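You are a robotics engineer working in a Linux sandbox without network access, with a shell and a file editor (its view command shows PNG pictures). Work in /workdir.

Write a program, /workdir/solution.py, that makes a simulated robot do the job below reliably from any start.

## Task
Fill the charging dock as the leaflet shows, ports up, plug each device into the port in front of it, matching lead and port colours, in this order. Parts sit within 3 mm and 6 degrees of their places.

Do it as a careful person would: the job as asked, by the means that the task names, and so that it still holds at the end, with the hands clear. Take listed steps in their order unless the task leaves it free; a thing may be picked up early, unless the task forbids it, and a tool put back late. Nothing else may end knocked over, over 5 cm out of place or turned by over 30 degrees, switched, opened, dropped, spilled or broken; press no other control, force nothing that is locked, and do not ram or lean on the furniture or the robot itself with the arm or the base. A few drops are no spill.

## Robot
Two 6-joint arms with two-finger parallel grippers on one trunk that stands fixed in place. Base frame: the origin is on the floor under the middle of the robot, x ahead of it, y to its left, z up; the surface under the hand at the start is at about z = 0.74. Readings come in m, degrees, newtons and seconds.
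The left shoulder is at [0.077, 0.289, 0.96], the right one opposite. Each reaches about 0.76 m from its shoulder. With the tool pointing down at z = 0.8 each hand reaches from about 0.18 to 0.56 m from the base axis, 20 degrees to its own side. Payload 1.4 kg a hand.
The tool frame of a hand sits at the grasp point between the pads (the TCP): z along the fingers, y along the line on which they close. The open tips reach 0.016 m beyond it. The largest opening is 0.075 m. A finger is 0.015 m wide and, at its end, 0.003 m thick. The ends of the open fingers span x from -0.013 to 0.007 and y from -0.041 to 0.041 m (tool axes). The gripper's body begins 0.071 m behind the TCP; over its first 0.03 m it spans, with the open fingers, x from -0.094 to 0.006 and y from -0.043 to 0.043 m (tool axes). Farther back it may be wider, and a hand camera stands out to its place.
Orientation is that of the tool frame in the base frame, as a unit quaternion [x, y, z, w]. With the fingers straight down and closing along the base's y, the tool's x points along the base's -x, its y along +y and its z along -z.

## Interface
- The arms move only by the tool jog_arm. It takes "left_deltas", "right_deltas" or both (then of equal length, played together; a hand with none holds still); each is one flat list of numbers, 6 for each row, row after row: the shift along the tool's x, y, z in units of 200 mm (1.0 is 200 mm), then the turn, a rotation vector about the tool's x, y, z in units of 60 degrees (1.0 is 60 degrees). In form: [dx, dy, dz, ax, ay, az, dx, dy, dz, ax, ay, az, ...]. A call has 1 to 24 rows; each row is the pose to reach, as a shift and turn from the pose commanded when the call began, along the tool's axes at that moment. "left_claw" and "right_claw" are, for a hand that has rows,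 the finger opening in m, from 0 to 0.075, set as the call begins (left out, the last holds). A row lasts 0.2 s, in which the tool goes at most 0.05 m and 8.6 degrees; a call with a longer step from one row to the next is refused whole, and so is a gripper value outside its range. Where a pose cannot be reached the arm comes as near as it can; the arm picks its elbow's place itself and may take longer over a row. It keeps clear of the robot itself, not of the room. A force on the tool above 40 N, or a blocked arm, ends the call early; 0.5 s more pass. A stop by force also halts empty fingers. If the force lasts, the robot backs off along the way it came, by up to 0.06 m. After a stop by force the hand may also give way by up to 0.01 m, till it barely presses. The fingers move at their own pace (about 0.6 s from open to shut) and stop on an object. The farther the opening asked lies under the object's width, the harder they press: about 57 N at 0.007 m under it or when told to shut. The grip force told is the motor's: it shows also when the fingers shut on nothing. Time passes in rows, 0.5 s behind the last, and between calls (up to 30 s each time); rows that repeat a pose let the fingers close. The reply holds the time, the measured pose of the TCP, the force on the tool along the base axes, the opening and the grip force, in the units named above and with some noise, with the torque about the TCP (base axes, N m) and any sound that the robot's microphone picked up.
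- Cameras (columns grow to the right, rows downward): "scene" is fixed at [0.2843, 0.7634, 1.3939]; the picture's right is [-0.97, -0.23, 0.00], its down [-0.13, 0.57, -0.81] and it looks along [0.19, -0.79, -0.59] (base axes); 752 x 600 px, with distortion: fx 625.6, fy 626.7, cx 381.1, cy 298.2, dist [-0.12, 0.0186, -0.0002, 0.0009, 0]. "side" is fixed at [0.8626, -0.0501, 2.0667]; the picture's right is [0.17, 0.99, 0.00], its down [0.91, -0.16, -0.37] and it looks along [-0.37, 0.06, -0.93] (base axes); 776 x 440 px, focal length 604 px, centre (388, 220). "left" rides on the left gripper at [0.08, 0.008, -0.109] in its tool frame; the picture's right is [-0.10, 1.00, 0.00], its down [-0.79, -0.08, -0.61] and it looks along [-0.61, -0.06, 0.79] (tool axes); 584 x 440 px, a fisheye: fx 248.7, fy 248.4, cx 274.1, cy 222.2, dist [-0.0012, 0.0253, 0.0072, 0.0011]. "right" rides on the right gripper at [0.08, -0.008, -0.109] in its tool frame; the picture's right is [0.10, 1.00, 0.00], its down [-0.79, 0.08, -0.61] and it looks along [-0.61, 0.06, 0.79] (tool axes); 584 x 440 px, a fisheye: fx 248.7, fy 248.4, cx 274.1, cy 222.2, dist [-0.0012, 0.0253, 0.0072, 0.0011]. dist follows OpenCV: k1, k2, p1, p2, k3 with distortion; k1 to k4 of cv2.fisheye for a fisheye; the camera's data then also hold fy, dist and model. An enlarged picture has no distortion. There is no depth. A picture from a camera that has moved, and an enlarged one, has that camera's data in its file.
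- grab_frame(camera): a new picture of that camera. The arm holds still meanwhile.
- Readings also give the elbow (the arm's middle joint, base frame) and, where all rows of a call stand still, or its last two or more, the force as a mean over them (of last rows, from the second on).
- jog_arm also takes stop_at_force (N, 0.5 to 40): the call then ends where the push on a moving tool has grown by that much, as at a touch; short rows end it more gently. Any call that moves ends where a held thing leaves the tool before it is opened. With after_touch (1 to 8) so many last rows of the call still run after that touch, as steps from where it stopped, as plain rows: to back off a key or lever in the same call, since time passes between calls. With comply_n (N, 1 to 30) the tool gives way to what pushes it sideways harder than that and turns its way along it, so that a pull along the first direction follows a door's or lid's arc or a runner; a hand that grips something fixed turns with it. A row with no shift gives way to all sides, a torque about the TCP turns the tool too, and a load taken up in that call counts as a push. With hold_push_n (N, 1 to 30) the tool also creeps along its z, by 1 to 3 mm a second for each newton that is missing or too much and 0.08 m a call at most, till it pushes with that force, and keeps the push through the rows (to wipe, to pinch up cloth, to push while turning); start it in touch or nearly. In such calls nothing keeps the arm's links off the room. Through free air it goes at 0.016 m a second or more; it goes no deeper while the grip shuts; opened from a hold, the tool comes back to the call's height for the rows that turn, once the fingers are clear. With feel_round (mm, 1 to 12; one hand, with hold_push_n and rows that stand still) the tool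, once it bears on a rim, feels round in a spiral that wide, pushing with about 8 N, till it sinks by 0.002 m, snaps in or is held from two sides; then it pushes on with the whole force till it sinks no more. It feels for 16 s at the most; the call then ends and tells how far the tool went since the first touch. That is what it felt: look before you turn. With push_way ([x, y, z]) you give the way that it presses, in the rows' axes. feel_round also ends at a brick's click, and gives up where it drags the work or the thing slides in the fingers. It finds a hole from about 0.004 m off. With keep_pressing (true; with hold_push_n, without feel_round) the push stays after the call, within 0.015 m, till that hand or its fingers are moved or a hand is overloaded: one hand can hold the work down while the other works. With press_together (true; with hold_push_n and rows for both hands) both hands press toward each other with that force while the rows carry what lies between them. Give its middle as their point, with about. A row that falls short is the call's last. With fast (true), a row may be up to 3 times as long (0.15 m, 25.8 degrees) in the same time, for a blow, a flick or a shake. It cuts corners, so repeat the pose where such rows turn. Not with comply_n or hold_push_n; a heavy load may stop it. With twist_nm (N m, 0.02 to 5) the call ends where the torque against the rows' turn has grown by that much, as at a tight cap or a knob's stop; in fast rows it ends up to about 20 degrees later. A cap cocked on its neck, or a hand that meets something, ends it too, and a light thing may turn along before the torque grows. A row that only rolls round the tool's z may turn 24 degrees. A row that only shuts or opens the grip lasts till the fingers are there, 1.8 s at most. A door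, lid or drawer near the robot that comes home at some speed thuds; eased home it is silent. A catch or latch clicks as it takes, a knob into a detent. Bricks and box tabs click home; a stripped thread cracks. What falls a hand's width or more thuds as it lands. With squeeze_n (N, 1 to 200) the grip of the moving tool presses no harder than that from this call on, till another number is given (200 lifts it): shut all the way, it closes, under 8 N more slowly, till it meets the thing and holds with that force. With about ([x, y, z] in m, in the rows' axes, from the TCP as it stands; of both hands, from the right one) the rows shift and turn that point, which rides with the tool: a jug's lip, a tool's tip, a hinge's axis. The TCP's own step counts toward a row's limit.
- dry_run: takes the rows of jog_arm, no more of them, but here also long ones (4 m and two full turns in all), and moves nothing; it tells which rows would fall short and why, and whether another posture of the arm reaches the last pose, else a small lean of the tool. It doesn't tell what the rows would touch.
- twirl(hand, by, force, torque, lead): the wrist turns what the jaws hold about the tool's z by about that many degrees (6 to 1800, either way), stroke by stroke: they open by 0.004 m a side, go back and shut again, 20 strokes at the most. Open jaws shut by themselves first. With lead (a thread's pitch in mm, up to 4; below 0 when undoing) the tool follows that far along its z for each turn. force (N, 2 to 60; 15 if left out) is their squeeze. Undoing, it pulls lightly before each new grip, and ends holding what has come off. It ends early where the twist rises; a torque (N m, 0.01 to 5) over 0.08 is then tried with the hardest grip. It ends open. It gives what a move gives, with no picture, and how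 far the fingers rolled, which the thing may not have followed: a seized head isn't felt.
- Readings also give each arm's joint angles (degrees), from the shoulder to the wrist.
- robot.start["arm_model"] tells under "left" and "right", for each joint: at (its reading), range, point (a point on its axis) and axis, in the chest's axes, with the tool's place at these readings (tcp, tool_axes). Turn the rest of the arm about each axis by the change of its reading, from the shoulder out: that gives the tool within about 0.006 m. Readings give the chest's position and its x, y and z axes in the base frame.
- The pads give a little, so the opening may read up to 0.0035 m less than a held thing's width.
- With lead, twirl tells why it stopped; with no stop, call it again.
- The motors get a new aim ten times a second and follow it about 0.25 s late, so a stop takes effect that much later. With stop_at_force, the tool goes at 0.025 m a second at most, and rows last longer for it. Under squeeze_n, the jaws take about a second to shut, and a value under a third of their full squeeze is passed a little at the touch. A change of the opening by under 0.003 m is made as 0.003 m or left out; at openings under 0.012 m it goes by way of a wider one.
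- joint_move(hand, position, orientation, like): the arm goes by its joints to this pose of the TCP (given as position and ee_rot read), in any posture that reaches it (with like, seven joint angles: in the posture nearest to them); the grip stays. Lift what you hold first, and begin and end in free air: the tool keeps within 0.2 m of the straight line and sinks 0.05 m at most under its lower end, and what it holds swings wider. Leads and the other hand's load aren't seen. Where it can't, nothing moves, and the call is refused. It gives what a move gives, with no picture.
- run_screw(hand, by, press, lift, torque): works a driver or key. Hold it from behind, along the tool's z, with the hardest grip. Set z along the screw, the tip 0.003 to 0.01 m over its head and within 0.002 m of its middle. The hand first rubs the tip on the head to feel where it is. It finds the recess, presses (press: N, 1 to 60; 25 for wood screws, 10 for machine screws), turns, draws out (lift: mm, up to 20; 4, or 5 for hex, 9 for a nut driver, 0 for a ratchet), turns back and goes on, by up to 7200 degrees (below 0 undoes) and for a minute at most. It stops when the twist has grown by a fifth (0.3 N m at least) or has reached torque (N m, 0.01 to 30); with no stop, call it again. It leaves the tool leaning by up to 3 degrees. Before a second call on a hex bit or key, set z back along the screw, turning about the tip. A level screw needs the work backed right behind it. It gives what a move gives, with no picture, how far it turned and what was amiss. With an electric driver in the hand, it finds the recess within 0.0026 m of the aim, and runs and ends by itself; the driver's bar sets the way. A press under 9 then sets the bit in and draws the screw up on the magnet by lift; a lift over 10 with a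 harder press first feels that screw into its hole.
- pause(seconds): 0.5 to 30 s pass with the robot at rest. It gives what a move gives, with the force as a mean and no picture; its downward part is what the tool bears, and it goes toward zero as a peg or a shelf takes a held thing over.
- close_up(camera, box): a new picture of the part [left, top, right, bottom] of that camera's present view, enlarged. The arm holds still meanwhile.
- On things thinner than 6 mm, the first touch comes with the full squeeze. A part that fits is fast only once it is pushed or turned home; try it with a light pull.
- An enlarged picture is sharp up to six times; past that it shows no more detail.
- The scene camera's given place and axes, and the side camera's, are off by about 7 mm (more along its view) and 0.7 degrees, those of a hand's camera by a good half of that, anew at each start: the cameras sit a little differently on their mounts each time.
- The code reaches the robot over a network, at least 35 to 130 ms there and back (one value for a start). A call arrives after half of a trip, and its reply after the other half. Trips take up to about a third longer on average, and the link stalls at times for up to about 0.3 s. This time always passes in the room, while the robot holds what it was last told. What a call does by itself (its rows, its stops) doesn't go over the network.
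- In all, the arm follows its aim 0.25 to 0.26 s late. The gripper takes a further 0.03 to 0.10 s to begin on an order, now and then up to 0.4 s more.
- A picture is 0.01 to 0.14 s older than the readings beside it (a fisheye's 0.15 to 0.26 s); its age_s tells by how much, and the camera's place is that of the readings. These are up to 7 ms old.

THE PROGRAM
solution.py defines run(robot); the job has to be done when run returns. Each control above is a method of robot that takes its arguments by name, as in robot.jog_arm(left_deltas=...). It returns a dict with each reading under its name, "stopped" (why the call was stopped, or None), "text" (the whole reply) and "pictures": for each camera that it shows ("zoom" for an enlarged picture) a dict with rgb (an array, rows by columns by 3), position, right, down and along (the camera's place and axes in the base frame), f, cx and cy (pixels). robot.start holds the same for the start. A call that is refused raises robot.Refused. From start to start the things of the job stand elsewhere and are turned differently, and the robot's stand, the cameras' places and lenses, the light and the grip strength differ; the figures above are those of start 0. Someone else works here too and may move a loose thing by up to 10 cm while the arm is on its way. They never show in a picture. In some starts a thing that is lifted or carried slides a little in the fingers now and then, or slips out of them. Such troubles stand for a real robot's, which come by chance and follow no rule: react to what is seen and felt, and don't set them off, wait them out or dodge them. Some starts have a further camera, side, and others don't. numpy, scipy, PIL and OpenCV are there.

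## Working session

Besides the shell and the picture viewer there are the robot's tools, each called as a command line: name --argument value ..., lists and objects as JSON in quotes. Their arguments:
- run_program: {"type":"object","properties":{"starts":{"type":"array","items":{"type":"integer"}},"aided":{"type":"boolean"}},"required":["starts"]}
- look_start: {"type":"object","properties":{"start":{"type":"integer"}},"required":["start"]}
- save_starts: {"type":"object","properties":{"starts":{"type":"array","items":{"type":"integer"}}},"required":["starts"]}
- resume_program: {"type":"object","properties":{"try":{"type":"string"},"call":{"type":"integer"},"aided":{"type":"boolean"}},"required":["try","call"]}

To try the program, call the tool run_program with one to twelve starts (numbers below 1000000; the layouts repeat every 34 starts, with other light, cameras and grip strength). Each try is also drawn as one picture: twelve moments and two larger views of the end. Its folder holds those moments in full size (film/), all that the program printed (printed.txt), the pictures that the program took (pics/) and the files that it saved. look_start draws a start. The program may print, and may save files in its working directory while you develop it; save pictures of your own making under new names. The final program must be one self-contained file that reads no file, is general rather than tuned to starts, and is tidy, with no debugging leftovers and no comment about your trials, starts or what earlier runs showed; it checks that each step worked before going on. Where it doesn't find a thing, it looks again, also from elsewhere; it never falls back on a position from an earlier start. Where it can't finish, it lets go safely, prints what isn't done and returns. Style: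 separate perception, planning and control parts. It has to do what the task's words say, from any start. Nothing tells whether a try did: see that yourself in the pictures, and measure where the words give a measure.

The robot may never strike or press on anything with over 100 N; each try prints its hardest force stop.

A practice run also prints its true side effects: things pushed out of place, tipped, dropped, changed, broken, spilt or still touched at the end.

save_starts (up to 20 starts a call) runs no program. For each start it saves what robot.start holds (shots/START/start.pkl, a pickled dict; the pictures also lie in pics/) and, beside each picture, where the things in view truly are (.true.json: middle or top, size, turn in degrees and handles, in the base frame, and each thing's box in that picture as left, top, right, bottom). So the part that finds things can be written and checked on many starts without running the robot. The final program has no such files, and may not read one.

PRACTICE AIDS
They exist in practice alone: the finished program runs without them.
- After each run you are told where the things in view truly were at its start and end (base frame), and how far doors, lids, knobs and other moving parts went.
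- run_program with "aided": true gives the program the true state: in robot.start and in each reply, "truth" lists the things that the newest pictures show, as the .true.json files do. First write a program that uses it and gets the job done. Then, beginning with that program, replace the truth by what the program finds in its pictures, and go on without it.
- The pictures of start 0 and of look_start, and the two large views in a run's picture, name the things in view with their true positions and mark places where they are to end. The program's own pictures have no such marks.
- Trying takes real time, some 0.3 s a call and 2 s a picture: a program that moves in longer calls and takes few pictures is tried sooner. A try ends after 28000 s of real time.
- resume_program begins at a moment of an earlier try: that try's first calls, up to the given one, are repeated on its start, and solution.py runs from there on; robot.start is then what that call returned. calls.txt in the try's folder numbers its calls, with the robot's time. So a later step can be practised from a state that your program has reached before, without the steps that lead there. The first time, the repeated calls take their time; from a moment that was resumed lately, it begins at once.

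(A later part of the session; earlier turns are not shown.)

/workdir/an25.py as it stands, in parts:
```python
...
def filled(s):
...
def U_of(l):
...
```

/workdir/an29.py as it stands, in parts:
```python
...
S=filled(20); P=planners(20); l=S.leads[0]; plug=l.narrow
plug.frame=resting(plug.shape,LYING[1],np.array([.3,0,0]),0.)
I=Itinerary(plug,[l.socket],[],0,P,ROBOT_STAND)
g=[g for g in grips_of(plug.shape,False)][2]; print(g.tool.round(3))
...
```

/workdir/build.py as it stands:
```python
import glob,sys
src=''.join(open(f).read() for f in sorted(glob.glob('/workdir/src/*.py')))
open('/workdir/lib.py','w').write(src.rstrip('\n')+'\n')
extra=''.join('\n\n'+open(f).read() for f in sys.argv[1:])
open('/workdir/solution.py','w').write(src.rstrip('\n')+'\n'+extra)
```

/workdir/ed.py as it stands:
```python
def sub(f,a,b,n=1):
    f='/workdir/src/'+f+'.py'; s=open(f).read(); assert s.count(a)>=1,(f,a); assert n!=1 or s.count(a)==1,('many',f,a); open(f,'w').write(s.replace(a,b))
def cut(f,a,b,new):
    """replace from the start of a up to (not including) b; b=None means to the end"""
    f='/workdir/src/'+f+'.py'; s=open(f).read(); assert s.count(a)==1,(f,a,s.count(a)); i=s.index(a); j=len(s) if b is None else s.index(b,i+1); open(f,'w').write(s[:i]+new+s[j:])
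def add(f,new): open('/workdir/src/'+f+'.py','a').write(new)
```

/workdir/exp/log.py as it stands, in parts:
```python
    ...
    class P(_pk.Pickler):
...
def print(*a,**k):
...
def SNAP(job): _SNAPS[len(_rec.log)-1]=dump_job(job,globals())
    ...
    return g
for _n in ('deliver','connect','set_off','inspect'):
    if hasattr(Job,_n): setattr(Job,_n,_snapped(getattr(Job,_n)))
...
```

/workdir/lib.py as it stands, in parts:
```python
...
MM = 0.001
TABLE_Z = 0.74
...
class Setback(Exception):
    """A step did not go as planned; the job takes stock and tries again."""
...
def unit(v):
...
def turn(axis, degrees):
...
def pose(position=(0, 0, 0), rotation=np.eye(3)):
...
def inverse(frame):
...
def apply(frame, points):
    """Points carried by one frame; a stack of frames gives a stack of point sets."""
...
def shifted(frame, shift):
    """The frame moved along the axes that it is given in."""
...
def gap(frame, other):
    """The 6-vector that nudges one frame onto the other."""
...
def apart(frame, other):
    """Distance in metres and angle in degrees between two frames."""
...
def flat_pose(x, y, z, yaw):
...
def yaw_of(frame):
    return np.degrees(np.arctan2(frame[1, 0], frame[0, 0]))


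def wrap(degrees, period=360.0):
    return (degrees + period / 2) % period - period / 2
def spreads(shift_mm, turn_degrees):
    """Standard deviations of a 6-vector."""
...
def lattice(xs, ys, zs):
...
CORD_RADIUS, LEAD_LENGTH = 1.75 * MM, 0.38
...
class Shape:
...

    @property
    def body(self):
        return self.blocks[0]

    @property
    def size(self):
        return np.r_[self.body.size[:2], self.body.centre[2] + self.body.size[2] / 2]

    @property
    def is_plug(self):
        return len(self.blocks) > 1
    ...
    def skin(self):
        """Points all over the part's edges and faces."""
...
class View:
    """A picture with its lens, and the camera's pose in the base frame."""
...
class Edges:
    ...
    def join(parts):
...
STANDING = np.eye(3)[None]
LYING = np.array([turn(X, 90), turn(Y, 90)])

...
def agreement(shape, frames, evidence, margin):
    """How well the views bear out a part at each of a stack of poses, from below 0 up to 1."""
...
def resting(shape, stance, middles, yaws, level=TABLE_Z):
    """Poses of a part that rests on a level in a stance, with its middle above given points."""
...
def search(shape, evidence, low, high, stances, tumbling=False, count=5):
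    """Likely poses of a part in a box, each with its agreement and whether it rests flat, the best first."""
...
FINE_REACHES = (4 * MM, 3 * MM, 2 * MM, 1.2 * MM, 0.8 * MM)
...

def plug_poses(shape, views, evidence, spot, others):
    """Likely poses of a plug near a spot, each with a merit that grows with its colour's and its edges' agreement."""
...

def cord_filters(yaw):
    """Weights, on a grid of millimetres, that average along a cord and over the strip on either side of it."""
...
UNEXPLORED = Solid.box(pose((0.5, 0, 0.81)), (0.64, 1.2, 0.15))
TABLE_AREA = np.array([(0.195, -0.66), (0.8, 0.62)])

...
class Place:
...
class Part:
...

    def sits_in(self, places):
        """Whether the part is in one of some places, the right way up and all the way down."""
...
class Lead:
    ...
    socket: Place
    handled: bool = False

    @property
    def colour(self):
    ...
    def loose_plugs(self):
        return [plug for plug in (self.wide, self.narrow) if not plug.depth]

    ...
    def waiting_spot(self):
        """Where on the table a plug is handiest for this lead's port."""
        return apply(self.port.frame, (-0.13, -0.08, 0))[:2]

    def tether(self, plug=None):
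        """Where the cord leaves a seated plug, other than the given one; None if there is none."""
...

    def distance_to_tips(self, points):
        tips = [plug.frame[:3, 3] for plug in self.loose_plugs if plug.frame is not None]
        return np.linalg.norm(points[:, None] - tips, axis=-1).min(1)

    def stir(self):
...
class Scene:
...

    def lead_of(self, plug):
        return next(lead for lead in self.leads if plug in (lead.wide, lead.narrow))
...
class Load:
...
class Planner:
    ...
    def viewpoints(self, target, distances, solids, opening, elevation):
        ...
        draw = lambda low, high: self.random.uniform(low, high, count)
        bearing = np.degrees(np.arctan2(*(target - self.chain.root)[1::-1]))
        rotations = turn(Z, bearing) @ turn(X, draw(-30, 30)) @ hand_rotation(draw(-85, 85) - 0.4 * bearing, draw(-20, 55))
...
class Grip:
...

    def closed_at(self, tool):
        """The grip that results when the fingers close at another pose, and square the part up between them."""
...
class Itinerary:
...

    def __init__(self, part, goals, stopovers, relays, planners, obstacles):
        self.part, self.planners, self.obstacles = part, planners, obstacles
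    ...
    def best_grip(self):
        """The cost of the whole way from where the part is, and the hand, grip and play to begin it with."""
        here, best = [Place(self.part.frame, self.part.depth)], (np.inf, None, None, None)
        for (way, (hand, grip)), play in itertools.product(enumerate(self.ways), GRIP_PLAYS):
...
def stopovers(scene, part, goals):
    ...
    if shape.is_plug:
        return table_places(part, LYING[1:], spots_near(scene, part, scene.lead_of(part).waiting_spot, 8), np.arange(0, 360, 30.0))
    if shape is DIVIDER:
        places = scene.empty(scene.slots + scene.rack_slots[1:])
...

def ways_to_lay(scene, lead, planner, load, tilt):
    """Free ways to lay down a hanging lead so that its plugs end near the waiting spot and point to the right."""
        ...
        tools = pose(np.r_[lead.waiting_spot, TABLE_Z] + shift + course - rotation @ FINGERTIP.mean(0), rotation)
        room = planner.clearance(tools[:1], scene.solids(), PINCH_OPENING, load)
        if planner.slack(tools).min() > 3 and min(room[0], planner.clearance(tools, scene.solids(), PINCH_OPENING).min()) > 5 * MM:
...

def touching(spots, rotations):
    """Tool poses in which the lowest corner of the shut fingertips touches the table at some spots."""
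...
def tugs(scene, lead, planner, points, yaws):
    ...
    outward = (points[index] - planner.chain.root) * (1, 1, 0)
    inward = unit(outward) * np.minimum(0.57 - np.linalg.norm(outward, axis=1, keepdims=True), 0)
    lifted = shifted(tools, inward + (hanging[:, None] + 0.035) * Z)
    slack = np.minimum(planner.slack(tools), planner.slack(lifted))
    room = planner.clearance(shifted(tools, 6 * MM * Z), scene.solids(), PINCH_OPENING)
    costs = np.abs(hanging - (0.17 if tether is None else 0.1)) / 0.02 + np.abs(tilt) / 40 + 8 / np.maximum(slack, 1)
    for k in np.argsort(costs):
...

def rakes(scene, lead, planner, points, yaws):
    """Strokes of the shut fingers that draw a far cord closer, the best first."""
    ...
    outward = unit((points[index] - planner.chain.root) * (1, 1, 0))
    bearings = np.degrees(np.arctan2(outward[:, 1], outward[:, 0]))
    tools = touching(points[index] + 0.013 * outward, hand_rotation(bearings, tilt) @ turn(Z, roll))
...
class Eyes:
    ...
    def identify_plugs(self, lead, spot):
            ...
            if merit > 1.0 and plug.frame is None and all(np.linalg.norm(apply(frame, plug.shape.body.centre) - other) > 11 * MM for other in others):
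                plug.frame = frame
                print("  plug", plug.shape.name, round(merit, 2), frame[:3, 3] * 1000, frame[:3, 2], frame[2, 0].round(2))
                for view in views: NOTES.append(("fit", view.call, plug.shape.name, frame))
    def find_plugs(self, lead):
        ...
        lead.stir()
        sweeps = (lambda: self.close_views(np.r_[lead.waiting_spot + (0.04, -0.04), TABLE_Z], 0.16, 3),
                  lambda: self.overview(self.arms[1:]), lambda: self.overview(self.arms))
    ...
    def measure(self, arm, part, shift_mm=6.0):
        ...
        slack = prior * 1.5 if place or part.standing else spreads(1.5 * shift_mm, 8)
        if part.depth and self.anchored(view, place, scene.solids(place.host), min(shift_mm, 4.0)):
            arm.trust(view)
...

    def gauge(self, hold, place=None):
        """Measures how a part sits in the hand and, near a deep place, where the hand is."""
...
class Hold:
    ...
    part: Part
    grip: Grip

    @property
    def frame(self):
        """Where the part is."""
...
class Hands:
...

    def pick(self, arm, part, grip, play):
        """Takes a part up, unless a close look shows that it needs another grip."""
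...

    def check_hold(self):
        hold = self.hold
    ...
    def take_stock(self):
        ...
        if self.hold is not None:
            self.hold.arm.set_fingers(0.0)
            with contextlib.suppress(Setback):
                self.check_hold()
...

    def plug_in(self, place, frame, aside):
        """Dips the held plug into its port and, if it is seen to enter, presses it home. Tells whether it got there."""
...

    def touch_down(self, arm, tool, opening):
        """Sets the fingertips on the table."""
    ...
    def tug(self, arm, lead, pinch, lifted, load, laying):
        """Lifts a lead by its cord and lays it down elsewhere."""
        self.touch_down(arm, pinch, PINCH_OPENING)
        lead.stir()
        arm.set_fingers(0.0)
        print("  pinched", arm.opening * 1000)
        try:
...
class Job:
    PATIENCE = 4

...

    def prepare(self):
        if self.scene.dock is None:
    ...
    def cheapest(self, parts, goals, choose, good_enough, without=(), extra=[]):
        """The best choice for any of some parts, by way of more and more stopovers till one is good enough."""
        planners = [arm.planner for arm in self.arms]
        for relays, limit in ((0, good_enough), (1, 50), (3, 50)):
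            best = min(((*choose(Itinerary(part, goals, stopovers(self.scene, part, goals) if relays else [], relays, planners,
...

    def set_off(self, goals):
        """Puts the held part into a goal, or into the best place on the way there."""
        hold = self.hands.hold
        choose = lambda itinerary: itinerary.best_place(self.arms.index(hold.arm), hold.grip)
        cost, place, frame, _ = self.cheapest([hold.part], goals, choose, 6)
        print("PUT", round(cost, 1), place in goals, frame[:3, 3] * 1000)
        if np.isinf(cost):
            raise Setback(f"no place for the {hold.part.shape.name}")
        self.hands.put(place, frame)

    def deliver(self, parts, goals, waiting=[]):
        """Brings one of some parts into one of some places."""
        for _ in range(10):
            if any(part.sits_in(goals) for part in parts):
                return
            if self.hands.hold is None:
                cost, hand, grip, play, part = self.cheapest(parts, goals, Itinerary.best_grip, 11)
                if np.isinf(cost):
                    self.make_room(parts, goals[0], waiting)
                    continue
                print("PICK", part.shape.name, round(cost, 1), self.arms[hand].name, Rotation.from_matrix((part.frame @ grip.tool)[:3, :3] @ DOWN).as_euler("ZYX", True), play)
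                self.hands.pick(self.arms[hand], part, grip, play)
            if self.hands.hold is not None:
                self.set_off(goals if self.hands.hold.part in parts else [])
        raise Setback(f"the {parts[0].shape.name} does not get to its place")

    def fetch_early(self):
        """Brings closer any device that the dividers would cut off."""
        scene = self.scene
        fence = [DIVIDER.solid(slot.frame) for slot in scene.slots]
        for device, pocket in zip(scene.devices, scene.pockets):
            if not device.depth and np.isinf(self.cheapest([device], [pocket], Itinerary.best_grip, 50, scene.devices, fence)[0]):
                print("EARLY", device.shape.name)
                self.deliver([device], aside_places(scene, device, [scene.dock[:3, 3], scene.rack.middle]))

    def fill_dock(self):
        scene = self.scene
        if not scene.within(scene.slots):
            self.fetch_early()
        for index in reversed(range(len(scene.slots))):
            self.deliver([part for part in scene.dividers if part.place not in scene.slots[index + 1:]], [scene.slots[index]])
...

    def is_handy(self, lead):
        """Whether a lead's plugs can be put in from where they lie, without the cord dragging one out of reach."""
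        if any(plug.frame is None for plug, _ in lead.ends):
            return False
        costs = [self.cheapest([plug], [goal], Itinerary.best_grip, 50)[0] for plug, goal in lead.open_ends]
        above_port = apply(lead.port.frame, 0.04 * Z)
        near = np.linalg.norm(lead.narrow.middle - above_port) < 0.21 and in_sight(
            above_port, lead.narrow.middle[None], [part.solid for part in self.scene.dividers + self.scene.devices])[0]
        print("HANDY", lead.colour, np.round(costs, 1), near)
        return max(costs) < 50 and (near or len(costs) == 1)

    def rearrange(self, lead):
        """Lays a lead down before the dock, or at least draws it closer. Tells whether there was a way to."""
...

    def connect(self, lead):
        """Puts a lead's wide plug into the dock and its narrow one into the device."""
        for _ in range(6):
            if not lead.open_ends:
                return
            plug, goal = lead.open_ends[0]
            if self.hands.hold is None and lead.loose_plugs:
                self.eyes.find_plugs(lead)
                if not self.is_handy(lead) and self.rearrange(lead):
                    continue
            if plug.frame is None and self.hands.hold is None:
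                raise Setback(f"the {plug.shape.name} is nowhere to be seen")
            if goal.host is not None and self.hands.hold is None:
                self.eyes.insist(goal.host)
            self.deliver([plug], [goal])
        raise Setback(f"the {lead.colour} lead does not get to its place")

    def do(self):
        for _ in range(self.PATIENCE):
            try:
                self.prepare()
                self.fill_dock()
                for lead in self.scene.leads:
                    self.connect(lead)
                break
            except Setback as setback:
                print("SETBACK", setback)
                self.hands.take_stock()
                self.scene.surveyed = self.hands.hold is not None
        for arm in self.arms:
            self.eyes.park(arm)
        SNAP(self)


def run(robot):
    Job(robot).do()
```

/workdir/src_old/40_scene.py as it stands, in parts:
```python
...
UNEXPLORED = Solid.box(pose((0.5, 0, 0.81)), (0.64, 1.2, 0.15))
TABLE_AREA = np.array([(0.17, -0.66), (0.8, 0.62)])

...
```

```bash
cd /workdir && cat > e1.py <<'E'
from ed import *
sub('00_head','''def wrap(''','''def heading(vector):
    return np.degrees(np.arctan2(vector[..., 1], vector[..., 0]))


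def wrap(''')
sub('00_head','''    return np.degrees(np.arctan2(frame[1, 0], frame[0, 0]))''','''    return heading(frame[:3, 0])''')
sub('34_search','''LYING = np.array([turn(X, 90), turn(Y, 90)])''','''ROLLING = turn(Y, 90) @ turn(Z, np.arange(0, 180, 30.0))
LYING = ROLLING[::3]''')
cut('38_leads','def plug_poses','def cord_filters','''def plug_pivot(shape, frame):
    """A level frame in the middle of a lying plug, with x along its length."""
    return flat_pose(*apply(frame, shape.body.centre), heading(frame[:3, 2]))


def plug_poses(shape, views, evidence, spot, others):
    """Likely poses of a plug near a spot, each with a merit that grows with its colour's and its edges' agreement."""
    low, high = np.maximum(spot - 0.045, (-1, -1, TABLE_Z + 3 * MM)), spot + (0.045, 0.045, 0.025)
    for score, frame, rests in search(shape, evidence, low, high, ROLLING, tumbling=True):
        prior = spreads([2, 2, 1.5], [6, 2 if rests else 5, 5])
        fits = [fit_part([view], shape, frame, plug_pivot(shape, frame), prior, others, FINE_REACHES[1:4]) for view in views]
        yield score + 0.1 * rests + sum(fit.support * fit.count for fit in fits) / max(sum(fit.count for fit in fits), 40), frame


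def squared(shape, frame):
    """The pose that closing fingers give a lying plug: rolled flat or on edge, and down on the table if that is near."""
    stance = LYING[int(abs(frame[2, 0]) < 0.84 * abs(frame[2, 1]))]
    pitch = np.degrees(np.arcsin(frame[2, 2]))
    stance = turn(-Y, pitch * (abs(pitch) > 8)) @ stance
    middle = apply(frame, shape.body.centre)
    level = middle[2] - np.abs(stance[2]) @ shape.body.size / 2
    return resting(shape, stance, middle, heading(frame[:3, 2]), TABLE_Z if level < TABLE_Z + 8 * MM else level)


''')
sub('40_scene','''    def sits_in(''','''    @property
    def is_loose_plug(self):
        return self.shape.is_plug and not self.depth

    @property
    def grip_frame(self):
        """The pose to plan a grip on."""
        return squared(self.shape, self.frame) if self.is_loose_plug else self.frame

    def sits_in(''')
sub('40_scene','''    handled: bool = False
''','''    handled: bool = False
    tugs: int = 0
''')
sub('40_scene','if not plug.depth]','if plug.is_loose_plug]')
cut('40_scene','''        """Where on the table a plug is handiest''','    def tether','''        """Where on the table a plug's tip is handiest: toward the right shoulder, with the cord stretched out from the port."""
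        x, y = self.port.frame[:2, 3]
        return np.array([0.255, min(y - np.sqrt(max(0.235 ** 2 - (x - 0.255) ** 2, 0.006)), -0.11), TABLE_Z])

    @property
    def outward(self):
        return unit((self.waiting_spot - self.port.frame[:3, 3]) * (1, 1, 0))

''')
sub('40_scene','''    def distance_to_tips(self, points):
        tips = [plug.frame[:3, 3] for plug in self.loose_plugs if plug.frame is not None]
        return np.linalg.norm(points[:, None] - tips, axis=-1).min(1)
''','''    @property
    def tips(self):
        return np.array([plug.frame[:3, 3] for plug in self.loose_plugs if plug.frame is not None])

    def distance_to_tips(self, points):
        return np.linalg.norm(points[:, None] - self.tips, axis=-1).min(1)
''')
sub('40_scene','''    def lead_of(''','''    def loose_ends(self):
        """What is not done yet."""
        ends = [(part, self.slots) for part in self.dividers]
        ends += [(part, self.pockets[k:k + 1]) for k, part in enumerate(self.devices)]
        ends += [(plug, [goal]) for lead in self.leads for plug, goal in lead.ends]
        return [part for part, goals in ends if not part.sits_in(goals)]

    def lead_of(''')
sub('54_plan',"np.degrees(np.arctan2(*(target - self.chain.root)[1::-1]))","heading(target - self.chain.root)")
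sub('56_grip','''    def closed_at(''','''    def rolled(self, shape):
        """The same grip on a plug that has rolled a quarter turn between the fingers."""
        return Grip(pose(rotation=turn(Z, 90)) @ self.tool, shape.size[:2].sum() - self.width)

    def closed_at(''')
sub('56_grip','[Place(self.part.frame, self.part.depth)]','[Place(self.part.grip_frame, self.part.depth)]')
sub('58_places','''        return table_places(part, LYING[1:], spots_near(scene, part, scene.lead_of(part).waiting_spot, 8), np.arange(0, 360, 30.0))
''','''        lead = scene.lead_of(part)
        spots = lead.waiting_spot - 0.02 * lead.outward + lattice((0, 0.03), (0, -0.04, 0.04), [0])
        return [replace(place, fee=1 + abs(skew) / 30) for skew in (0, -25, 25, -55, 55)
                for place in table_places(part, LYING, spots, np.array([heading(-lead.outward) + skew]))]
''')
cut('58_places','def ways_to_lay','def touching','''def ways_to_lay(scene, lead, planner, load, tilt, splay):
    """Free ways to lay a hanging lead down toward its port, so that its plugs trail out to the waiting spot.

    The hand keeps its `tilt` if it can, and the angle `splay` that it had to the plugs when the lead still lay.
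    """
    paid_out = np.arange(-0.035, load.hanging + 0.02, 8 * MM)[:, None]
    for inset, lean, skew, side, low in itertools.product((0, 0.03, 0.06), (tilt, tilt / 2), (0, -25, 25), (1, -1), (0.02, 0.05)):
        rotation = hand_rotation(heading(lead.outward) - side * splay + skew, lean)
        course = np.maximum(load.hanging - paid_out, low) * Z + (0.03 - inset - np.maximum(paid_out, 0)) * lead.outward
        tools = pose(lead.waiting_spot + course - rotation @ FINGERTIP.mean(0), rotation)
        if (planner.slack(tools).min() > 3 and planner.clearance(tools[:1], scene.solids(), PINCH_OPENING, load)[0] > 5 * MM
                and planner.clearance(tools[::-3], scene.solids(*lead.loose_plugs), PINCH_OPENING).min() > 8 * MM):
            yield tools


''')
cut('58_places','    costs = np.abs(hanging','def rakes','''    splays = heading(lead.tips.mean(0) - points[index]) - yaws[index] - half_turn
    costs = (hanging + 0.02 * np.abs(np.cos(np.radians(splays))) if tether is None else np.abs(hanging - 0.08)) / 0.02
    costs = np.where((slack > 3) & (room > 4 * MM), costs + np.abs(tilt) / 40 + 8 / np.maximum(slack, 1), np.inf)
    for k in np.argsort(costs)[:min(np.isfinite(costs).sum(), 25)]:
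        load = replace(NO_LOAD, hanging=hanging[k], tether=tether, leash=LEAD_LENGTH - 0.05 - hanging[k])
        yield from ((tools[k], lifted[k], load, laying) for laying in ways_to_lay(scene, lead, planner, load, tilt[k], splays[k]))


''')
sub('58_places',"np.degrees(np.arctan2(outward[:, 1], outward[:, 0]))","heading(outward)")
sub('58_places',"load)[0] > 5 * MM","load)[0] > 5 * MM") 
sub('58_places',"planner.clearance(tools[:1], scene.solids(), PINCH","planner.clearance(tools[:1], scene.solids(*lead.loose_plugs), PINCH")
sub('72_eyes',"self.close_views(np.r_[lead.waiting_spot + (0.04, -0.04), TABLE_Z], 0.16, 3)","self.close_views(lead.waiting_spot - 0.06 * lead.outward, 0.15, 3)")
sub('72_eyes','''        if part.depth and self.anchored(view, place, scene.solids(place.host), min(shift_mm, 4.0)):''','''        if part.is_loose_plug:
            pivot, prior, slack = plug_pivot(shape, part.frame), spreads([4, 4, 0.6], [8, 2, 6]), spreads([5, 5, 0.6], [20, 2, 10])
        elif part.depth and self.anchored(view, place, scene.solids(place.host), min(shift_mm, 4.0)):''')
sub('72_eyes','''    def gauge(''','''    def inspect(self):
        """Looks once more at every plug; one that has come out is forgotten."""
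        for lead in self.scene.leads:
            for plug, _ in lead.ends:
                if not self.confirm(plug):
                    print("GONE", plug.shape.name)
                    plug.frame = plug.place = None

    def gauge(''')

sub('80_hands','''    grip: Grip

''','''    grip: Grip
    setbacks: int = 0

''')
cut('80_hands','    def pick(','    def check_hold','''    def seize(self, arm, part, grip, play):
        """Closes the fingers on a part. Tells False if a close look shows that it needs another grip."""
        self.eyes.call(arm)
        above = lambda height: shifted(part.grip_frame @ grip.tool, height * way_out(part.frame, part.grip_frame @ grip.tool))
        arm.reopen(grip.opening(play), self.scene.obstacles())
        arm.travel(above(STAND_OFF), self.scene.obstacles())
        planned = part.grip_frame
        seen = self.eyes.measure(arm, part)
        if not seen:
            self.eyes.insist(part)
        distance, angle = apart(planned, part.grip_frame)
        if distance > 8 * MM or angle > 8:
            return False
        if not seen:
            self.eyes.call(arm)
            arm.travel(above(STAND_OFF), self.scene.obstacles())
            self.eyes.measure(arm, part)
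        arm.slide(above(26 * MM))
        arm.settle(above(0 if part.standing else 4 * MM), 0.6)
        if not part.standing:
            arm.slide(above(-3 * MM), 2.5 * MM)
        grip = grip.closed_at(inverse(part.grip_frame) @ arm.tool)
        arm.set_fingers(0.0)
        print("  gripped", arm.opening * 1000, grip.width * 1000, arm.force)
        if part.is_loose_plug:
            grip = min(grip, grip.rolled(part.shape), key=lambda option: abs(arm.opening - option.width))
        if abs(arm.opening - grip.width) > 3.7 * MM:
            self.release(arm, grip.opening(play), part.frame)
            raise Setback(f"the fingers missed the {part.shape.name}")
        self.hold = Hold(arm, part, grip)
        arm.load = Load(apply(inverse(grip.tool), part.shape.skin()))
        return True

    def lift(self):
        arm, part = self.hold.arm, self.hold.part
        if part.shape.is_plug:
            lead = self.scene.lead_of(part)
            lead.stir()
            lead.handled, arm.load.tether, arm.load.leash = True, lead.tether(part), LEAD_LENGTH - 0.08
        rise, part.frame, part.place = part.depth + 25 * MM, None, None
        arm.slide(shifted(arm.aim, rise * Z), 5 * MM)
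        self.check_hold()

''')
sub('80_hands','''            self.hold.arm.set_fingers(0.0)
            with''','''            self.hold.setbacks += 1
            self.hold.arm.set_fingers(0.0)
            with''')
cut('80_hands','    def plug_in(','    def touch_down','''    def press_home(self, place, frame):
        """Presses the held plug down, harder each time, as long as it is partly in. Tells whether it stays in its port."""
        hold, arm = self.hold, self.hold.arm
        for limit in (30, 34, 36):
            pushed = 3
            for newtons in (10, 16, 21, *range(24, 41, 3)):
                arm.play(self.bearing(frame, np.linspace(pushed, newtons, 4)), rest=0)
                pushed = newtons
                print("  press", newtons, gap(frame, hold.frame) * U, arm.force)
                if np.linalg.norm(arm.force) > limit:
                    break
            arm.play(self.bearing(frame, np.linspace(pushed, 1, 8)))
            self.eyes.gauge(hold, place)
            print("  down", gap(frame, hold.frame) * U, arm.force)
            error = gap(frame, hold.frame)
            if error[2] > place.depth - 1.5 * MM or np.abs(error[:2]).max() > 4 * MM:
                return False
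            if error[2] < 0.8 * MM:
                break
        return True

    def dip(self, place, mouth):
        """Lets the held plug bear lightly on its port. Tells whether it is seen to enter."""
        hold = self.hold
        hold.arm.play(np.concatenate([shifted(mouth @ hold.grip.tool, np.c_[[4, 3, 2, 1, 0, -1, -2]] * MM * Z),
                                      self.bearing(shifted(mouth, -2 * MM * Z), [1.5, 3, 4.5])]))
        self.eyes.gauge(hold, place)
        error = gap(mouth, hold.frame)
        print("  dip", error * U, hold.arm.force)
        return error[2] < -MM and np.abs(error[:2]).max() < 2.5 * MM

    def carry(self, mouth):
        """Takes the held part to above a pose."""
        hold, arm = self.hold, self.hold.arm
        obstacles = self.scene.obstacles(hold.part)
        above = shifted(mouth @ hold.grip.tool, np.c_[[20, 35, 50, 65]] * MM * Z)
        room = arm.planner.clearance(above, obstacles, arm.opening, arm.load)
        room = np.where(arm.planner.slack(above) > 2, np.minimum(room, Planner.MARGIN), -1)
        arm.travel(above[room.argmax()], obstacles, pace=0.7)
        self.check_hold()

    def put(self, place, frame):
        hold, arm = self.hold, self.hold.arm
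        mouth = frame @ pose(place.depth * Z)
        self.carry(mouth)
        for attempt, aside in enumerate(TAPS):
            self.check_hold()
            arm.slide(shifted(mouth @ hold.grip.tool, 11 * MM * Z), 5 * MM)
            self.align(place, mouth)
            if hold.part.shape.is_plug:
                if (self.dip(place, shifted(mouth, 0.6 * MM * aside)) or attempt % 3 == 2) and self.press_home(place, frame):
                    break
            elif (not place.depth or self.tap_in(mouth, (0.8 + 0.2 * attempt) * MM)) and self.set_down(frame):
                break
        else:
            arm.slide(shifted(mouth @ hold.grip.tool, 20 * MM * Z), 5 * MM)
            raise Setback(f"the {hold.part.shape.name} does not go in")
        self.leave(place, frame)

    def leave(self, place, frame):
        """Lets go of the held part in its place, and looks whether it stays there."""
        hold = self.hold
        hold.part.frame, hold.part.place = frame, place
        self.release(hold.arm, hold.grip.opening(RELEASE_PLAY), frame)
        if not self.eyes.measure(hold.arm, hold.part, 2.0):
            self.eyes.insist(hold.part)
        if hold.part.sits_in(self.scene.pockets):
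            hold.part.frame = frame

    def lay_aside(self, frame):
        """Sets the held part on the table by feel. Where it comes to rest has to be seen anew."""
        hold = self.hold
        self.carry(frame)
        hold.arm.slide(shifted(frame @ hold.grip.tool, -4 * MM * Z), 4 * MM)
        self.release(hold.arm, hold.grip.opening(RELEASE_PLAY), frame)

''')
sub('80_hands','''        self.touch_down(arm, pinch, PINCH_OPENING)
        lead.stir()
''','''        self.touch_down(arm, pinch, PINCH_OPENING)
        lead.stir()
        lead.tugs += 1
''')
cut('90_job','    def set_off(','    def fetch_early','''    def set_off(self, goals):
        """Puts the held part into a goal, or into the best place on the way there."""
        hold = self.hands.hold
        choose = lambda itinerary: itinerary.best_place(self.arms.index(hold.arm), hold.grip)
        cost, place, frame, _ = self.cheapest([hold.part], goals, choose, 9 if hold.part.shape.is_plug else 6)
        print("PUT", round(cost, 1), place in goals, frame[:3, 3] * 1000)
        if np.isinf(cost):
            raise Setback(f"no place for the {hold.part.shape.name}")
        if hold.part.shape.is_plug and not place.depth:
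            self.hands.lay_aside(frame)
        else:
            self.hands.put(place, frame)

    def give_up_hold(self):
        """Sets the held part down on the table as it is."""
        hold = self.hands.hold
        part, hand = hold.part, self.arms.index(hold.arm)
        near = self.scene.lead_of(part).waiting_spot if part.shape.is_plug else hold.frame[:3, 3]
        stances = [*LYING, hold.frame[:3, :3]] if part.shape.is_plug else [hold.frame[:3, :3]]
        places = table_places(part, stances, spots_near(self.scene, part, near[:2], 20), np.arange(0, 180, 30.0))
        cost, _, frame = Itinerary(part, places, [], 0, self.planners, self.scene.solids(part)).best_place(hand, hold.grip)
        print("ASIDE", part.shape.name, round(cost, 1), frame[:3, 3] * 1000)
        if np.isinf(cost):
            raise Setback(f"no place for the {part.shape.name}")
        self.hands.lay_aside(frame)

    def advance(self, parts, goals):
        """Takes one of some parts a step on its way to one of some places. Tells whether there is a way."""
        if self.hands.hold is None:
            cost, hand, grip, play, part = self.cheapest(parts, goals, Itinerary.best_grip, 11)
            if np.isinf(cost):
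                return False
            print("PICK", part.shape.name, round(cost, 1), self.arms[hand].name, Rotation.from_matrix((part.grip_frame @ grip.tool)[:3, :3] @ DOWN).as_euler("ZYX", True), play)
            if not self.hands.seize(self.arms[hand], part, grip, play):
                return True
            if part.shape.is_plug and part.place in goals:
                self.hands.push_on()
                return True
            self.hands.lift()
        self.set_off(goals if self.hands.hold.part in parts else [])
        return True

    def deliver(self, parts, goals, waiting=[]):
        """Brings one of some parts into one of some places."""
        for _ in range(10):
            if any(part.sits_in(goals) for part in parts):
                return
            if not self.advance(parts, goals):
                self.make_room(parts, goals[0], waiting)
        raise Setback(f"the {parts[0].shape.name} does not get to its place")

''')
sub('80_hands','''    def dip(''','''    def push_on(self):
        """Presses home a plug that was left partly in its port."""
        plug = self.hold.part
        place, frames = plug.place, plug.place.frame @ HALF_TURNS
        frame = frames[apart(plug.frame, frames)[1].argmin()]
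        plug.frame = plug.place = None
        if self.press_home(place, frame):
            self.leave(place, frame)

    def dip(''')
sub('90_job','''        planners = [arm.planner for arm in self.arms]
''','')
sub('90_job','relays, planners,','relays, self.planners,')
sub('90_job','''    def prepare(''','''    @property
    def planners(self):
        return [arm.planner for arm in self.arms]

    def prepare(''')
cut('90_job','    def is_handy','    def rearrange','''    def is_handy(self, lead):
        """Whether a lead's next plug can go in from where it lies, and leave the other one where it can be reached."""
        plug, goal = lead.open_ends[0]
        if plug.frame is None:
            return False
        cost = self.cheapest([plug], [goal], Itinerary.best_grip, 50)[0]
        print("HANDY", lead.colour, round(cost, 1), lead.tugs)
        if len(lead.loose_plugs) < 2 or lead.tugs >= 3:
            return cost < 50
        return cost < 50 and lead.narrow.frame is not None and np.linalg.norm(lead.narrow.middle - lead.waiting_spot) < 0.085

''')
cut('90_job','    def connect(','def run','''    def connect(self, lead):
        """Puts a lead's wide plug into the dock and its narrow one into the device."""
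        for _ in range(14):
            if not lead.open_ends:
                return
            plug, goal = lead.open_ends[0]
            if self.hands.hold is None and plug.is_loose_plug:
                if plug.frame is None:
                    self.eyes.find_plugs(lead)
                if not self.is_handy(lead) and self.rearrange(lead):
                    continue
                if plug.frame is None:
                    raise Setback(f"the {plug.shape.name} is nowhere to be seen")
            if not self.advance([plug], [goal]):
                raise Setback(f"no way for the {plug.shape.name}")
        raise Setback(f"the {lead.colour} lead does not get to its place")

    def recover(self):
        """Takes stock after a setback."""
        scene, hands = self.scene, self.hands
        hands.take_stock()
        if hands.hold is not None and hands.hold.setbacks >= 2:
            self.give_up_hold()
        for lead in scene.leads:
            lead.stir()
        scene.surveyed = hands.hold is not None or all(part.shape.is_plug for part in scene.loose_ends())

    def work(self):
        self.prepare()
        self.fill_dock()
        for lead in self.scene.leads:
            self.connect(lead)
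        self.eyes.inspect()

    def do(self):
        """Works till the job is done, or till setback follows setback without any headway."""
        fewest, patience = np.inf, self.PATIENCE
        while patience and self.scene.loose_ends():
            try:
                self.work()
            except Setback as setback:
                print("SETBACK", setback)
                with contextlib.suppress(Setback):
                    self.recover()
            left = len(self.scene.loose_ends())
            fewest, patience = min(left, fewest), self.PATIENCE if left < fewest else patience - 1
        self.finish()
        SNAP(self)

    def finish(self):
        """Lets go of anything held, takes the hands away and tells what is not done."""
        if self.hands.hold is not None:
            with contextlib.suppress(Setback):
                self.give_up_hold()
        for arm in self.arms:
            with contextlib.suppress(Setback):
                self.eyes.park(arm)
        left = [part.shape.name for part in self.scene.loose_ends()]
        print("Not in place: " + ", ".join(left) if left else "The dock is filled and every device is plugged in.")


''')
sub('90_job','PATIENCE = 4','PATIENCE = 3')
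E
cp -r src src_ctx6 && python3 e1.py && sed -i "s/for _n in ('deliver','connect','set_off','inspect')/for _n in ('advance','connect','set_off','rearrange')/" exp/log.py && python3 build.py exp/log.py && python3 -m pyflakes lib.py 2>/dev/null | grep -v "'U'\|NOTES\|SNAP"; grep -n "LYING" src/*.py
```

```text
src/34_search.py:9:LYING = ROLLING[::3]
src/38_leads.py:23:    stance = LYING[int(abs(frame[2, 0]) < 0.84 * abs(frame[2, 1]))]
src/58_places.py:22:                for place in table_places(part, LYING, spots, np.array([heading(-lead.outward) + skew]))]
src/58_places.py:30:        places += table_places(part, LYING, spots_near(scene, part, (0.34, 0), 40)[::4], np.arange(0, 360, 30.0))
src/72_eyes.py:193:        for stances in (STANDING, LYING)[shape is DIVIDER:]:
src/72_eyes.py:194:            for score, frame, _ in search(shape, evidence, *corners, stances, tumbling=stances is LYING):
src/90_job.py:73:        stances = [*LYING, hold.frame[:3, :3]] if part.shape.is_plug else [hold.frame[:3, :3]]
```

```bash
cd /workdir && sed -i 's/LYING\[1\]/LYING[0]/g' an25.py rp.py an29.py && python3 - <<'E'
from ed import *
sub('72_eyes','''                plug.frame = frame
                print("  plug"''','''                goal = dict(lead.ends)[plug]
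                plug.frame, plug.place = frame, goal if frame[2, 2] > 0.9 and apart(frame, goal.frame)[0] < 9 * MM else None
                print("  plug"''')
E
python3 build.py exp/log.py && cat > an30.py <<'E'
from an25 import *
for s in map(int,sys.argv[1:]):
    t0=time.time(); S=filled(s); P=planners(s); out=[]
    for l in S.leads[:2]:
        if l.wide.frame is None or l.narrow.frame is None: out.append('?'); continue
        if l.wide.frame[1,2]>0:
            for p,_ in l.ends: p.frame=p.frame@pose(p.shape.size[2]*Z,turn(X,180))
        pts,yaws=U_of(l); g=next(tugs(S,l,P[1],pts,yaws),None); k=next(rakes(S,l,P[1],pts,yaws),None) if g is None else None
        e=lambda T:Rotation.from_matrix(T[:3,:3]@DOWN).as_euler('ZYX',True)[:2].round().astype(int)
        out.append(f'{l.colour} '+(('NONE' if k is None else 'RAKE') if g is None else f"{e(g[0])} h{g[2].hanging:.2f} lay{e(g[3][0])} in{np.linalg.norm((g[3][0]@np.r_[FINGERTIP.mean(0),1])[:2]-l.waiting_spot[:2]-.03*l.outward[:2])*100:.0f} z{(g[3][-1][2,3]-.755)*100:.0f}"))
    for p in S.plugs: p.frame=None
    for l in S.leads:
        o=''
        for plug,goal,st in ((l.wide,l.port,0),(l.wide,l.port,1),(l.narrow,l.socket,0),(l.narrow,l.socket,1)):
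            n=0
            for side,skew in ((.025,0),(-.025,0),(0,30),(0,-30)):
                plug.frame=resting(plug.shape,LYING[st],l.waiting_spot-.03*l.outward+side*np.cross(Z,l.outward),heading(-l.outward)+skew)
                n+=np.isfinite(Itinerary(plug,[goal],[],0,P[1:],S.solids(plug)).best_grip()[0])
            plug.frame=None; o+=str(n)
        l.wide.frame,l.wide.place=l.port.frame,l.port; l.narrow.frame,l.narrow.place=l.socket.frame,l.socket
        out.append(o)
    print(s,*out,int(time.time()-t0),flush=True)
E
(python3 an30.py 0 3 5 7 8 13 > /tmp/a & python3 an30.py 14 15 20 24 27 28 > /tmp/b; wait; cat /tmp/a /tmp/b)
```

```text
0 red NONE white [  0 -40] h0.19 lay[105 -40] in0 z5 2022 2022 2222 3333 12
3 red NONE white [-30 -30] h0.19 lay[125 -30] in0 z5 1011 2022 2222 3333 11
5 red [-15 -15] h0.19 lay[111 -15] in0 z2 white [-30 -49] h0.19 lay[ 85 -24] in0 z2 4044 3033 4440 4040 11
7 red [-15   0] h0.19 lay[126   0] in0 z5 white [  0 -49] h0.19 lay[ 88 -24] in0 z5 2022 2022 2222 3333 12
8 red [-45 -15] h0.19 lay[126 -15] in0 z5 white RAKE 2022 2022 2222 3333 12
13 red [  0 -15] h0.19 lay[128 -15] in0 z5 white [-15 -49] h0.19 lay[-44 -24] in0 z5 2022 2022 2222 3333 11
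14 red [ 15 -15] h0.19 lay[120 -15] in0 z5 white [-15 -49] h0.19 lay[ 82 -49] in0 z5 2022 2022 2222 3333 11
15 red [-15 -15] h0.19 lay[107 -15] in0 z2 white [-15 -49] h0.19 lay[ 87 -49] in0 z2 2022 3033 3333 3333 10
20 red [-75  15] h0.19 lay[94 15] in0 z2 white [  0 -40] h0.19 lay[103 -40] in0 z5 1011 1011 2222 3333 9
24 red [-30 -15] h0.19 lay[126 -15] in0 z2 white [  0 -49] h0.19 lay[118 -49] in0 z5 1011 1011 2222 3333 9
27 red [45 15] h0.20 lay[-87  15] in0 z5 white [-15 -49] h0.19 lay[-33 -25] in0 z5 2022 2022 2222 3333 11
28 red [-15 -15] h0.19 lay[117 -15] in0 z2 white RAKE 2022 3033 3333 3322 10
```

```bash
cd /workdir && python3 - <<'E'
from ed import *
sub('40_scene','''np.array([0.255, min(y - np.sqrt(max(0.235 ** 2 - (x - 0.255) ** 2, 0.006)), -0.11), TABLE_Z])''','''np.array([0.25, y - np.sqrt(max(0.27 ** 2 - (x - 0.25) ** 2, 0.006)), TABLE_Z])''')
E
python3 build.py exp/log.py; sed -i 's/l.waiting_spot-.03\*l.outward+side/l.waiting_spot-.02*l.outward+side/' an30.py
(python3 an30.py 0 3 5 7 > /tmp/a & python3 an30.py 15 20 24 27 > /tmp/b; wait; cat /tmp/a /tmp/b)
cat > an31.py <<'E'
from an25 import *
for s in (0,3):
    S=filled(s); P=planners(s); l=S.leads[0]
    if l.wide.frame[1,2]>0:
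        for p,_ in l.ends: p.frame=p.frame@pose(p.shape.size[2]*Z,turn(X,180))
    pts,yaws=U_of(l); pl=P[1]
    index, half_turn, tilt = lattice(range(len(pts)), (0, 180), (-15, 0, 15, 30, 40, 45, 49)).astype(int).T
    tools = touching(pts[index], hand_rotation(yaws[index] + half_turn, tilt))
    hanging=LEAD_LENGTH-l.distance_to_tips(pts)[index]-.015
    a=pl.slack(tools); b=pl.slack(shifted(tools,(hanging[:,None]+.035)*Z)); room=pl.clearance(shifted(tools, 6 * MM * Z), S.solids(), PINCH_OPENING)
    print(s,pts[-9:,:2].T,(a>3).sum(),((a>3)&(b>3)).sum(),((a>3)&(room>.004)).sum(),((a>3)&(b>3)&(room>.004)).sum())
    k=(a>3)&(room>.004)&(b>3); print(np.c_[pts[index][k,:2],yaws[index][k]+half_turn[k],tilt[k],hanging[k]][:12])
E
python3 an31.py
```

```text
0 red NONE white [  0 -40] h0.19 lay[-40 -20] in0 z2 2022 2022 4444 4444 13
3 red NONE white [-30 -30] h0.19 lay[107 -30] in0 z2 2022 2022 4444 4444 14
5 red [-15 -15] h0.19 lay[-61 -15] in0 z2 white [-30 -49] h0.19 lay[ 72 -24] in0 z2 4044 4044 4440 4040 12
7 red [-15   0] h0.19 lay[-39   0] in0 z2 white [  0 -49] h0.19 lay[-50 -24] in0 z2 2022 2022 4433 4444 13
15 red [-15 -15] h0.19 lay[113 -15] in0 z2 white [-15 -49] h0.19 lay[ 73 -49] in0 z2 4044 4044 4444 4444 11
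20 red [-75  15] h0.19 lay[118  15] in0 z2 white [  0 -40] h0.19 lay[110 -40] in0 z2 2022 2022 4444 4444 11
24 red [-30 -15] h0.19 lay[125 -15] in0 z2 white [  0 -49] h0.19 lay[101 -49] in0 z2 4033 4022 4444 4444 10
27 red [45 15] h0.20 lay[-81  15] in0 z5 white [-15 -49] h0.19 lay[-52 -24] in0 z2 2022 2022 3333 4444 13
0 [[ 0.23  0.23  0.22  0.22  0.22  0.22  0.22  0.22  0.22]
 [-0.33 -0.34 -0.34 -0.34 -0.34 -0.33 -0.33 -0.32 -0.32]] 323 54 179 9
[[  0.24  -0.31  75.     0.     0.22]
 [  0.24  -0.31  75.    15.     0.22]
 [  0.23  -0.32  75.     0.     0.21]
 [  0.23  -0.32  75.    15.     0.21]
 [  0.23  -0.33  75.   -15.     0.2 ]
 [  0.23  -0.33  75.     0.     0.2 ]
 [  0.23  -0.33  75.    15.     0.2 ]
 [  0.23  -0.33  75.   -15.     0.2 ]
 [  0.23  -0.33  75.     0.     0.2 ]]
3 [[ 0.23  0.22  0.21  0.21  0.2   0.2   0.19  0.19  0.2 ]
 [-0.34 -0.34 -0.34 -0.34 -0.34 -0.33 -0.33 -0.32 -0.31]] 271 65 66 11
[[ 0.29 -0.24 60.   40.    0.31]
 [ 0.29 -0.24 60.   45.    0.31]
 [ 0.29 -0.24 60.   49.    0.31]
 [ 0.28 -0.25 60.   40.    0.31]
 [ 0.28 -0.25 60.   45.    0.31]
 [ 0.28 -0.25 60.   49.    0.31]
 [ 0.28 -0.26 60.   40.    0.3 ]
 [ 0.28 -0.26 60.   45.    0.3 ]
 [ 0.28 -0.26 60.   49.    0.3 ]
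 [ 0.27 -0.26 60.   40.    0.29]
 [ 0.27 -0.26 60.   45.    0.29]]
```

```bash
cd /workdir && cat > an32.py <<'E'
from an15 import *
ims=[]
for s in (3,20,5):
    st=start(s); v=View(st['pictures']['scene']); im=v.rgb.copy()
    for x,c in ((.16,(255,0,0)),(.18,(255,255,0)),(.2,(0,255,0))):
        draw(v,np.c_[np.full(14,x),np.linspace(-.6,.4,14),np.full(14,.74)],c,im=im,r=1)
    ims.append(im[120:600,380:752])
tile(ims,'pics/a.png',3)
E
python3 an32.py
```

```text
(no output)
```

View /workdir/pics/a.png

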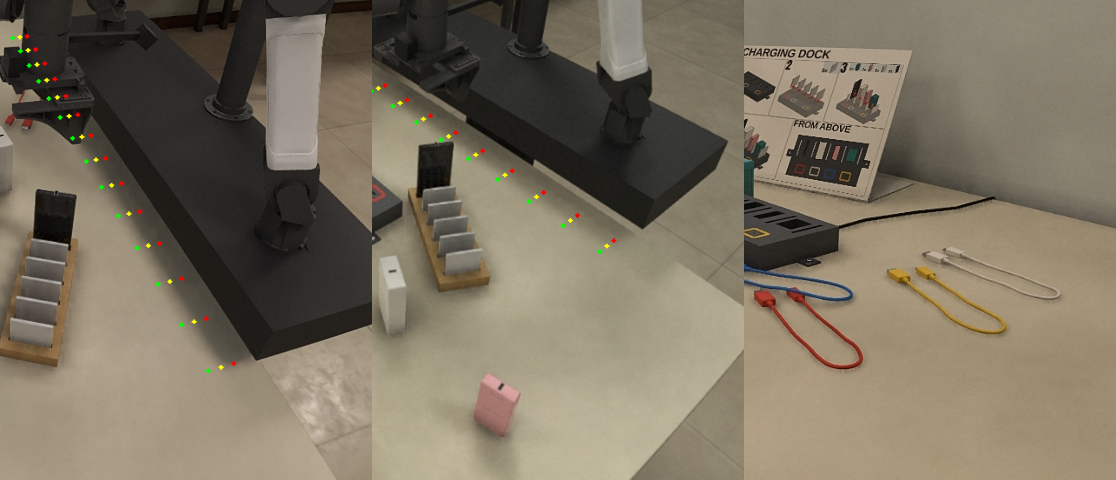

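```bash
cd /workdir && python3 - <<'E'
from ed import *
cut('40_scene','''        x, y = self.port.frame[:2, 3]
''','''
    @property
    def outward''','''        port = self.port.frame[:3, 3]
        back = np.clip(port[0] - 0.25, 0.2, 0.26)
        return np.array([port[0] - back, port[1] - np.sqrt(0.28 ** 2 - back ** 2), TABLE_Z])
''')
sub('58_places','''    inward = unit(outward) * np.minimum(0.57 - np.linalg.norm(outward, axis=1, keepdims=True), 0)
    lifted = shifted(tools, inward + (hanging[:, None] + 0.035) * Z)''','''    handy = unit(outward) * np.clip(np.linalg.norm(outward, axis=1, keepdims=True), 0.24, 0.57)
    lifted = shifted(tools, handy - outward + (hanging[:, None] + 0.035) * Z)''')
sub('40_scene','(0.195, -0.66)','(0.17, -0.66)')
E
python3 build.py exp/log.py
(python3 an30.py 0 3 5 7 18 > /tmp/a & python3 an30.py 15 20 24 27 33 > /tmp/b; wait; cat /tmp/a /tmp/b)
```

```text
0 red NONE white [  0 -40] h0.19 lay[-44 -20] in0 z2 4044 3033 4444 4444 16
3 red NONE white [-30 -30] h0.19 lay[104 -30] in0 z2 4044 4044 4444 4444 14
5 red [-15 -15] h0.19 lay[-58 -15] in0 z2 white [-30 -49] h0.19 lay[ 75 -25] in0 z2 4044 4044 4440 4040 13
7 red [-15   0] h0.19 lay[130   0] in0 z2 white [  0 -49] h0.19 lay[-53 -25] in0 z2 3033 3033 4444 4444 13
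18 red [15  0] h0.19 lay[130   0] in0 z2 white [-45 -45] h0.19 lay[100 -45] in0 z2 4044 4044 4444 4444 11
15 red [-15 -15] h0.19 lay[116 -15] in0 z2 white [-15 -49] h0.19 lay[ 77 -49] in0 z2 4044 4044 4444 4444 12
20 red [-75  15] h0.19 lay[116  15] in0 z2 white [  0 -40] h0.19 lay[108 -40] in0 z2 4044 4044 4444 4444 12
24 red [-30 -15] h0.19 lay[124 -15] in0 z2 white [  0 -49] h0.19 lay[100 -49] in0 z2 4044 4044 4444 4444 11
27 red [45 15] h0.20 lay[-86  15] in0 z2 white [-15 -49] h0.19 lay[-56 -25] in0 z2 4044 3033 4444 4444 13
33 red [-75   0] h0.19 lay[94  0] in0 z2 white [ 30 -45] h0.19 lay[107 -22] in0 z2 4044 4044 4444 4444 11
```

```bash
cd /workdir && cat > an31.py <<'E'
from an25 import *
for s in (0,3):
    S=filled(s); P=planners(s); l=S.leads[0]
    if l.wide.frame[1,2]>0:
        for p,_ in l.ends: p.frame=p.frame@pose(p.shape.size[2]*Z,turn(X,180))
    pts,yaws=U_of(l); pl=P[1]
    index, half_turn, tilt = lattice(range(len(pts)), (0, 180), (-15, 0, 15, 30, 40, 45, 49)).astype(int).T
    tools = touching(pts[index], hand_rotation(yaws[index] + half_turn, tilt))
    hanging=LEAD_LENGTH-l.distance_to_tips(pts)[index]-.015
    a=pl.slack(tools); room=pl.clearance(shifted(tools, 6 * MM * Z), S.solids(), PINCH_OPENING)
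    k=(a>3)&(room>.004); o=np.argsort(hanging[k])[:8]; print(np.c_[pts[index][k,:2],yaws[index][k]+half_turn[k],tilt[k],hanging[k]][o])
    for h in (.19,.21,.23):
      for sp in (0,90,180):
        print(h,sp,[len(list(ways_to_lay(S,l,pl,replace(NO_LOAD,hanging=h),t,sp))) for t in (-15,0,15,30)],end=' ')
      print()
E
python3 an31.py
```

```text
[[  0.23  -0.33  75.     0.     0.2 ]
 [  0.23  -0.33  75.   -15.     0.2 ]
 [  0.23  -0.33  75.     0.     0.2 ]
 [  0.23  -0.33  75.   -15.     0.2 ]
 [  0.23  -0.33  75.    15.     0.2 ]
 [  0.22  -0.31  75.   -15.     0.21]
 [  0.23  -0.32  75.   -15.     0.21]
 [  0.23  -0.32  75.     0.     0.21]]
0.19 0 [0, 0, 0, 0] 0.19 90 [33, 46, 41, 27] 0.19 180 [12, 28, 42, 32] 
0.21 0 [0, 0, 0, 0] 0.21 90 [22, 26, 22, 16] 0.21 180 [0, 8, 28, 32] 
0.23 0 [0, 0, 0, 0] 0.23 90 [6, 2, 4, 2] 0.23 180 [0, 0, 12, 16] 
[[  0.23  -0.34  60.   -15.     0.21]
 [  0.23  -0.33  60.   -15.     0.21]
 [  0.23  -0.32  60.   -15.     0.22]
 [  0.24  -0.32  60.   -15.     0.23]
 [  0.24  -0.31  60.     0.     0.23]
 [  0.24  -0.31  60.   -15.     0.23]
 [  0.25  -0.3   60.     0.     0.24]
 [  0.25  -0.3   60.   -15.     0.24]]
0.19 0 [0, 0, 0, 0] 0.19 90 [33, 46, 44, 30] 0.19 180 [8, 28, 48, 38] 
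0.21 0 [0, 0, 0, 0] 0.21 90 [22, 30, 22, 16] 0.21 180 [0, 8, 30, 32] 
0.23 0 [0, 0, 0, 0] 0.23 90 [8, 4, 6, 5] 0.23 180 [0, 0, 14, 18] 
```

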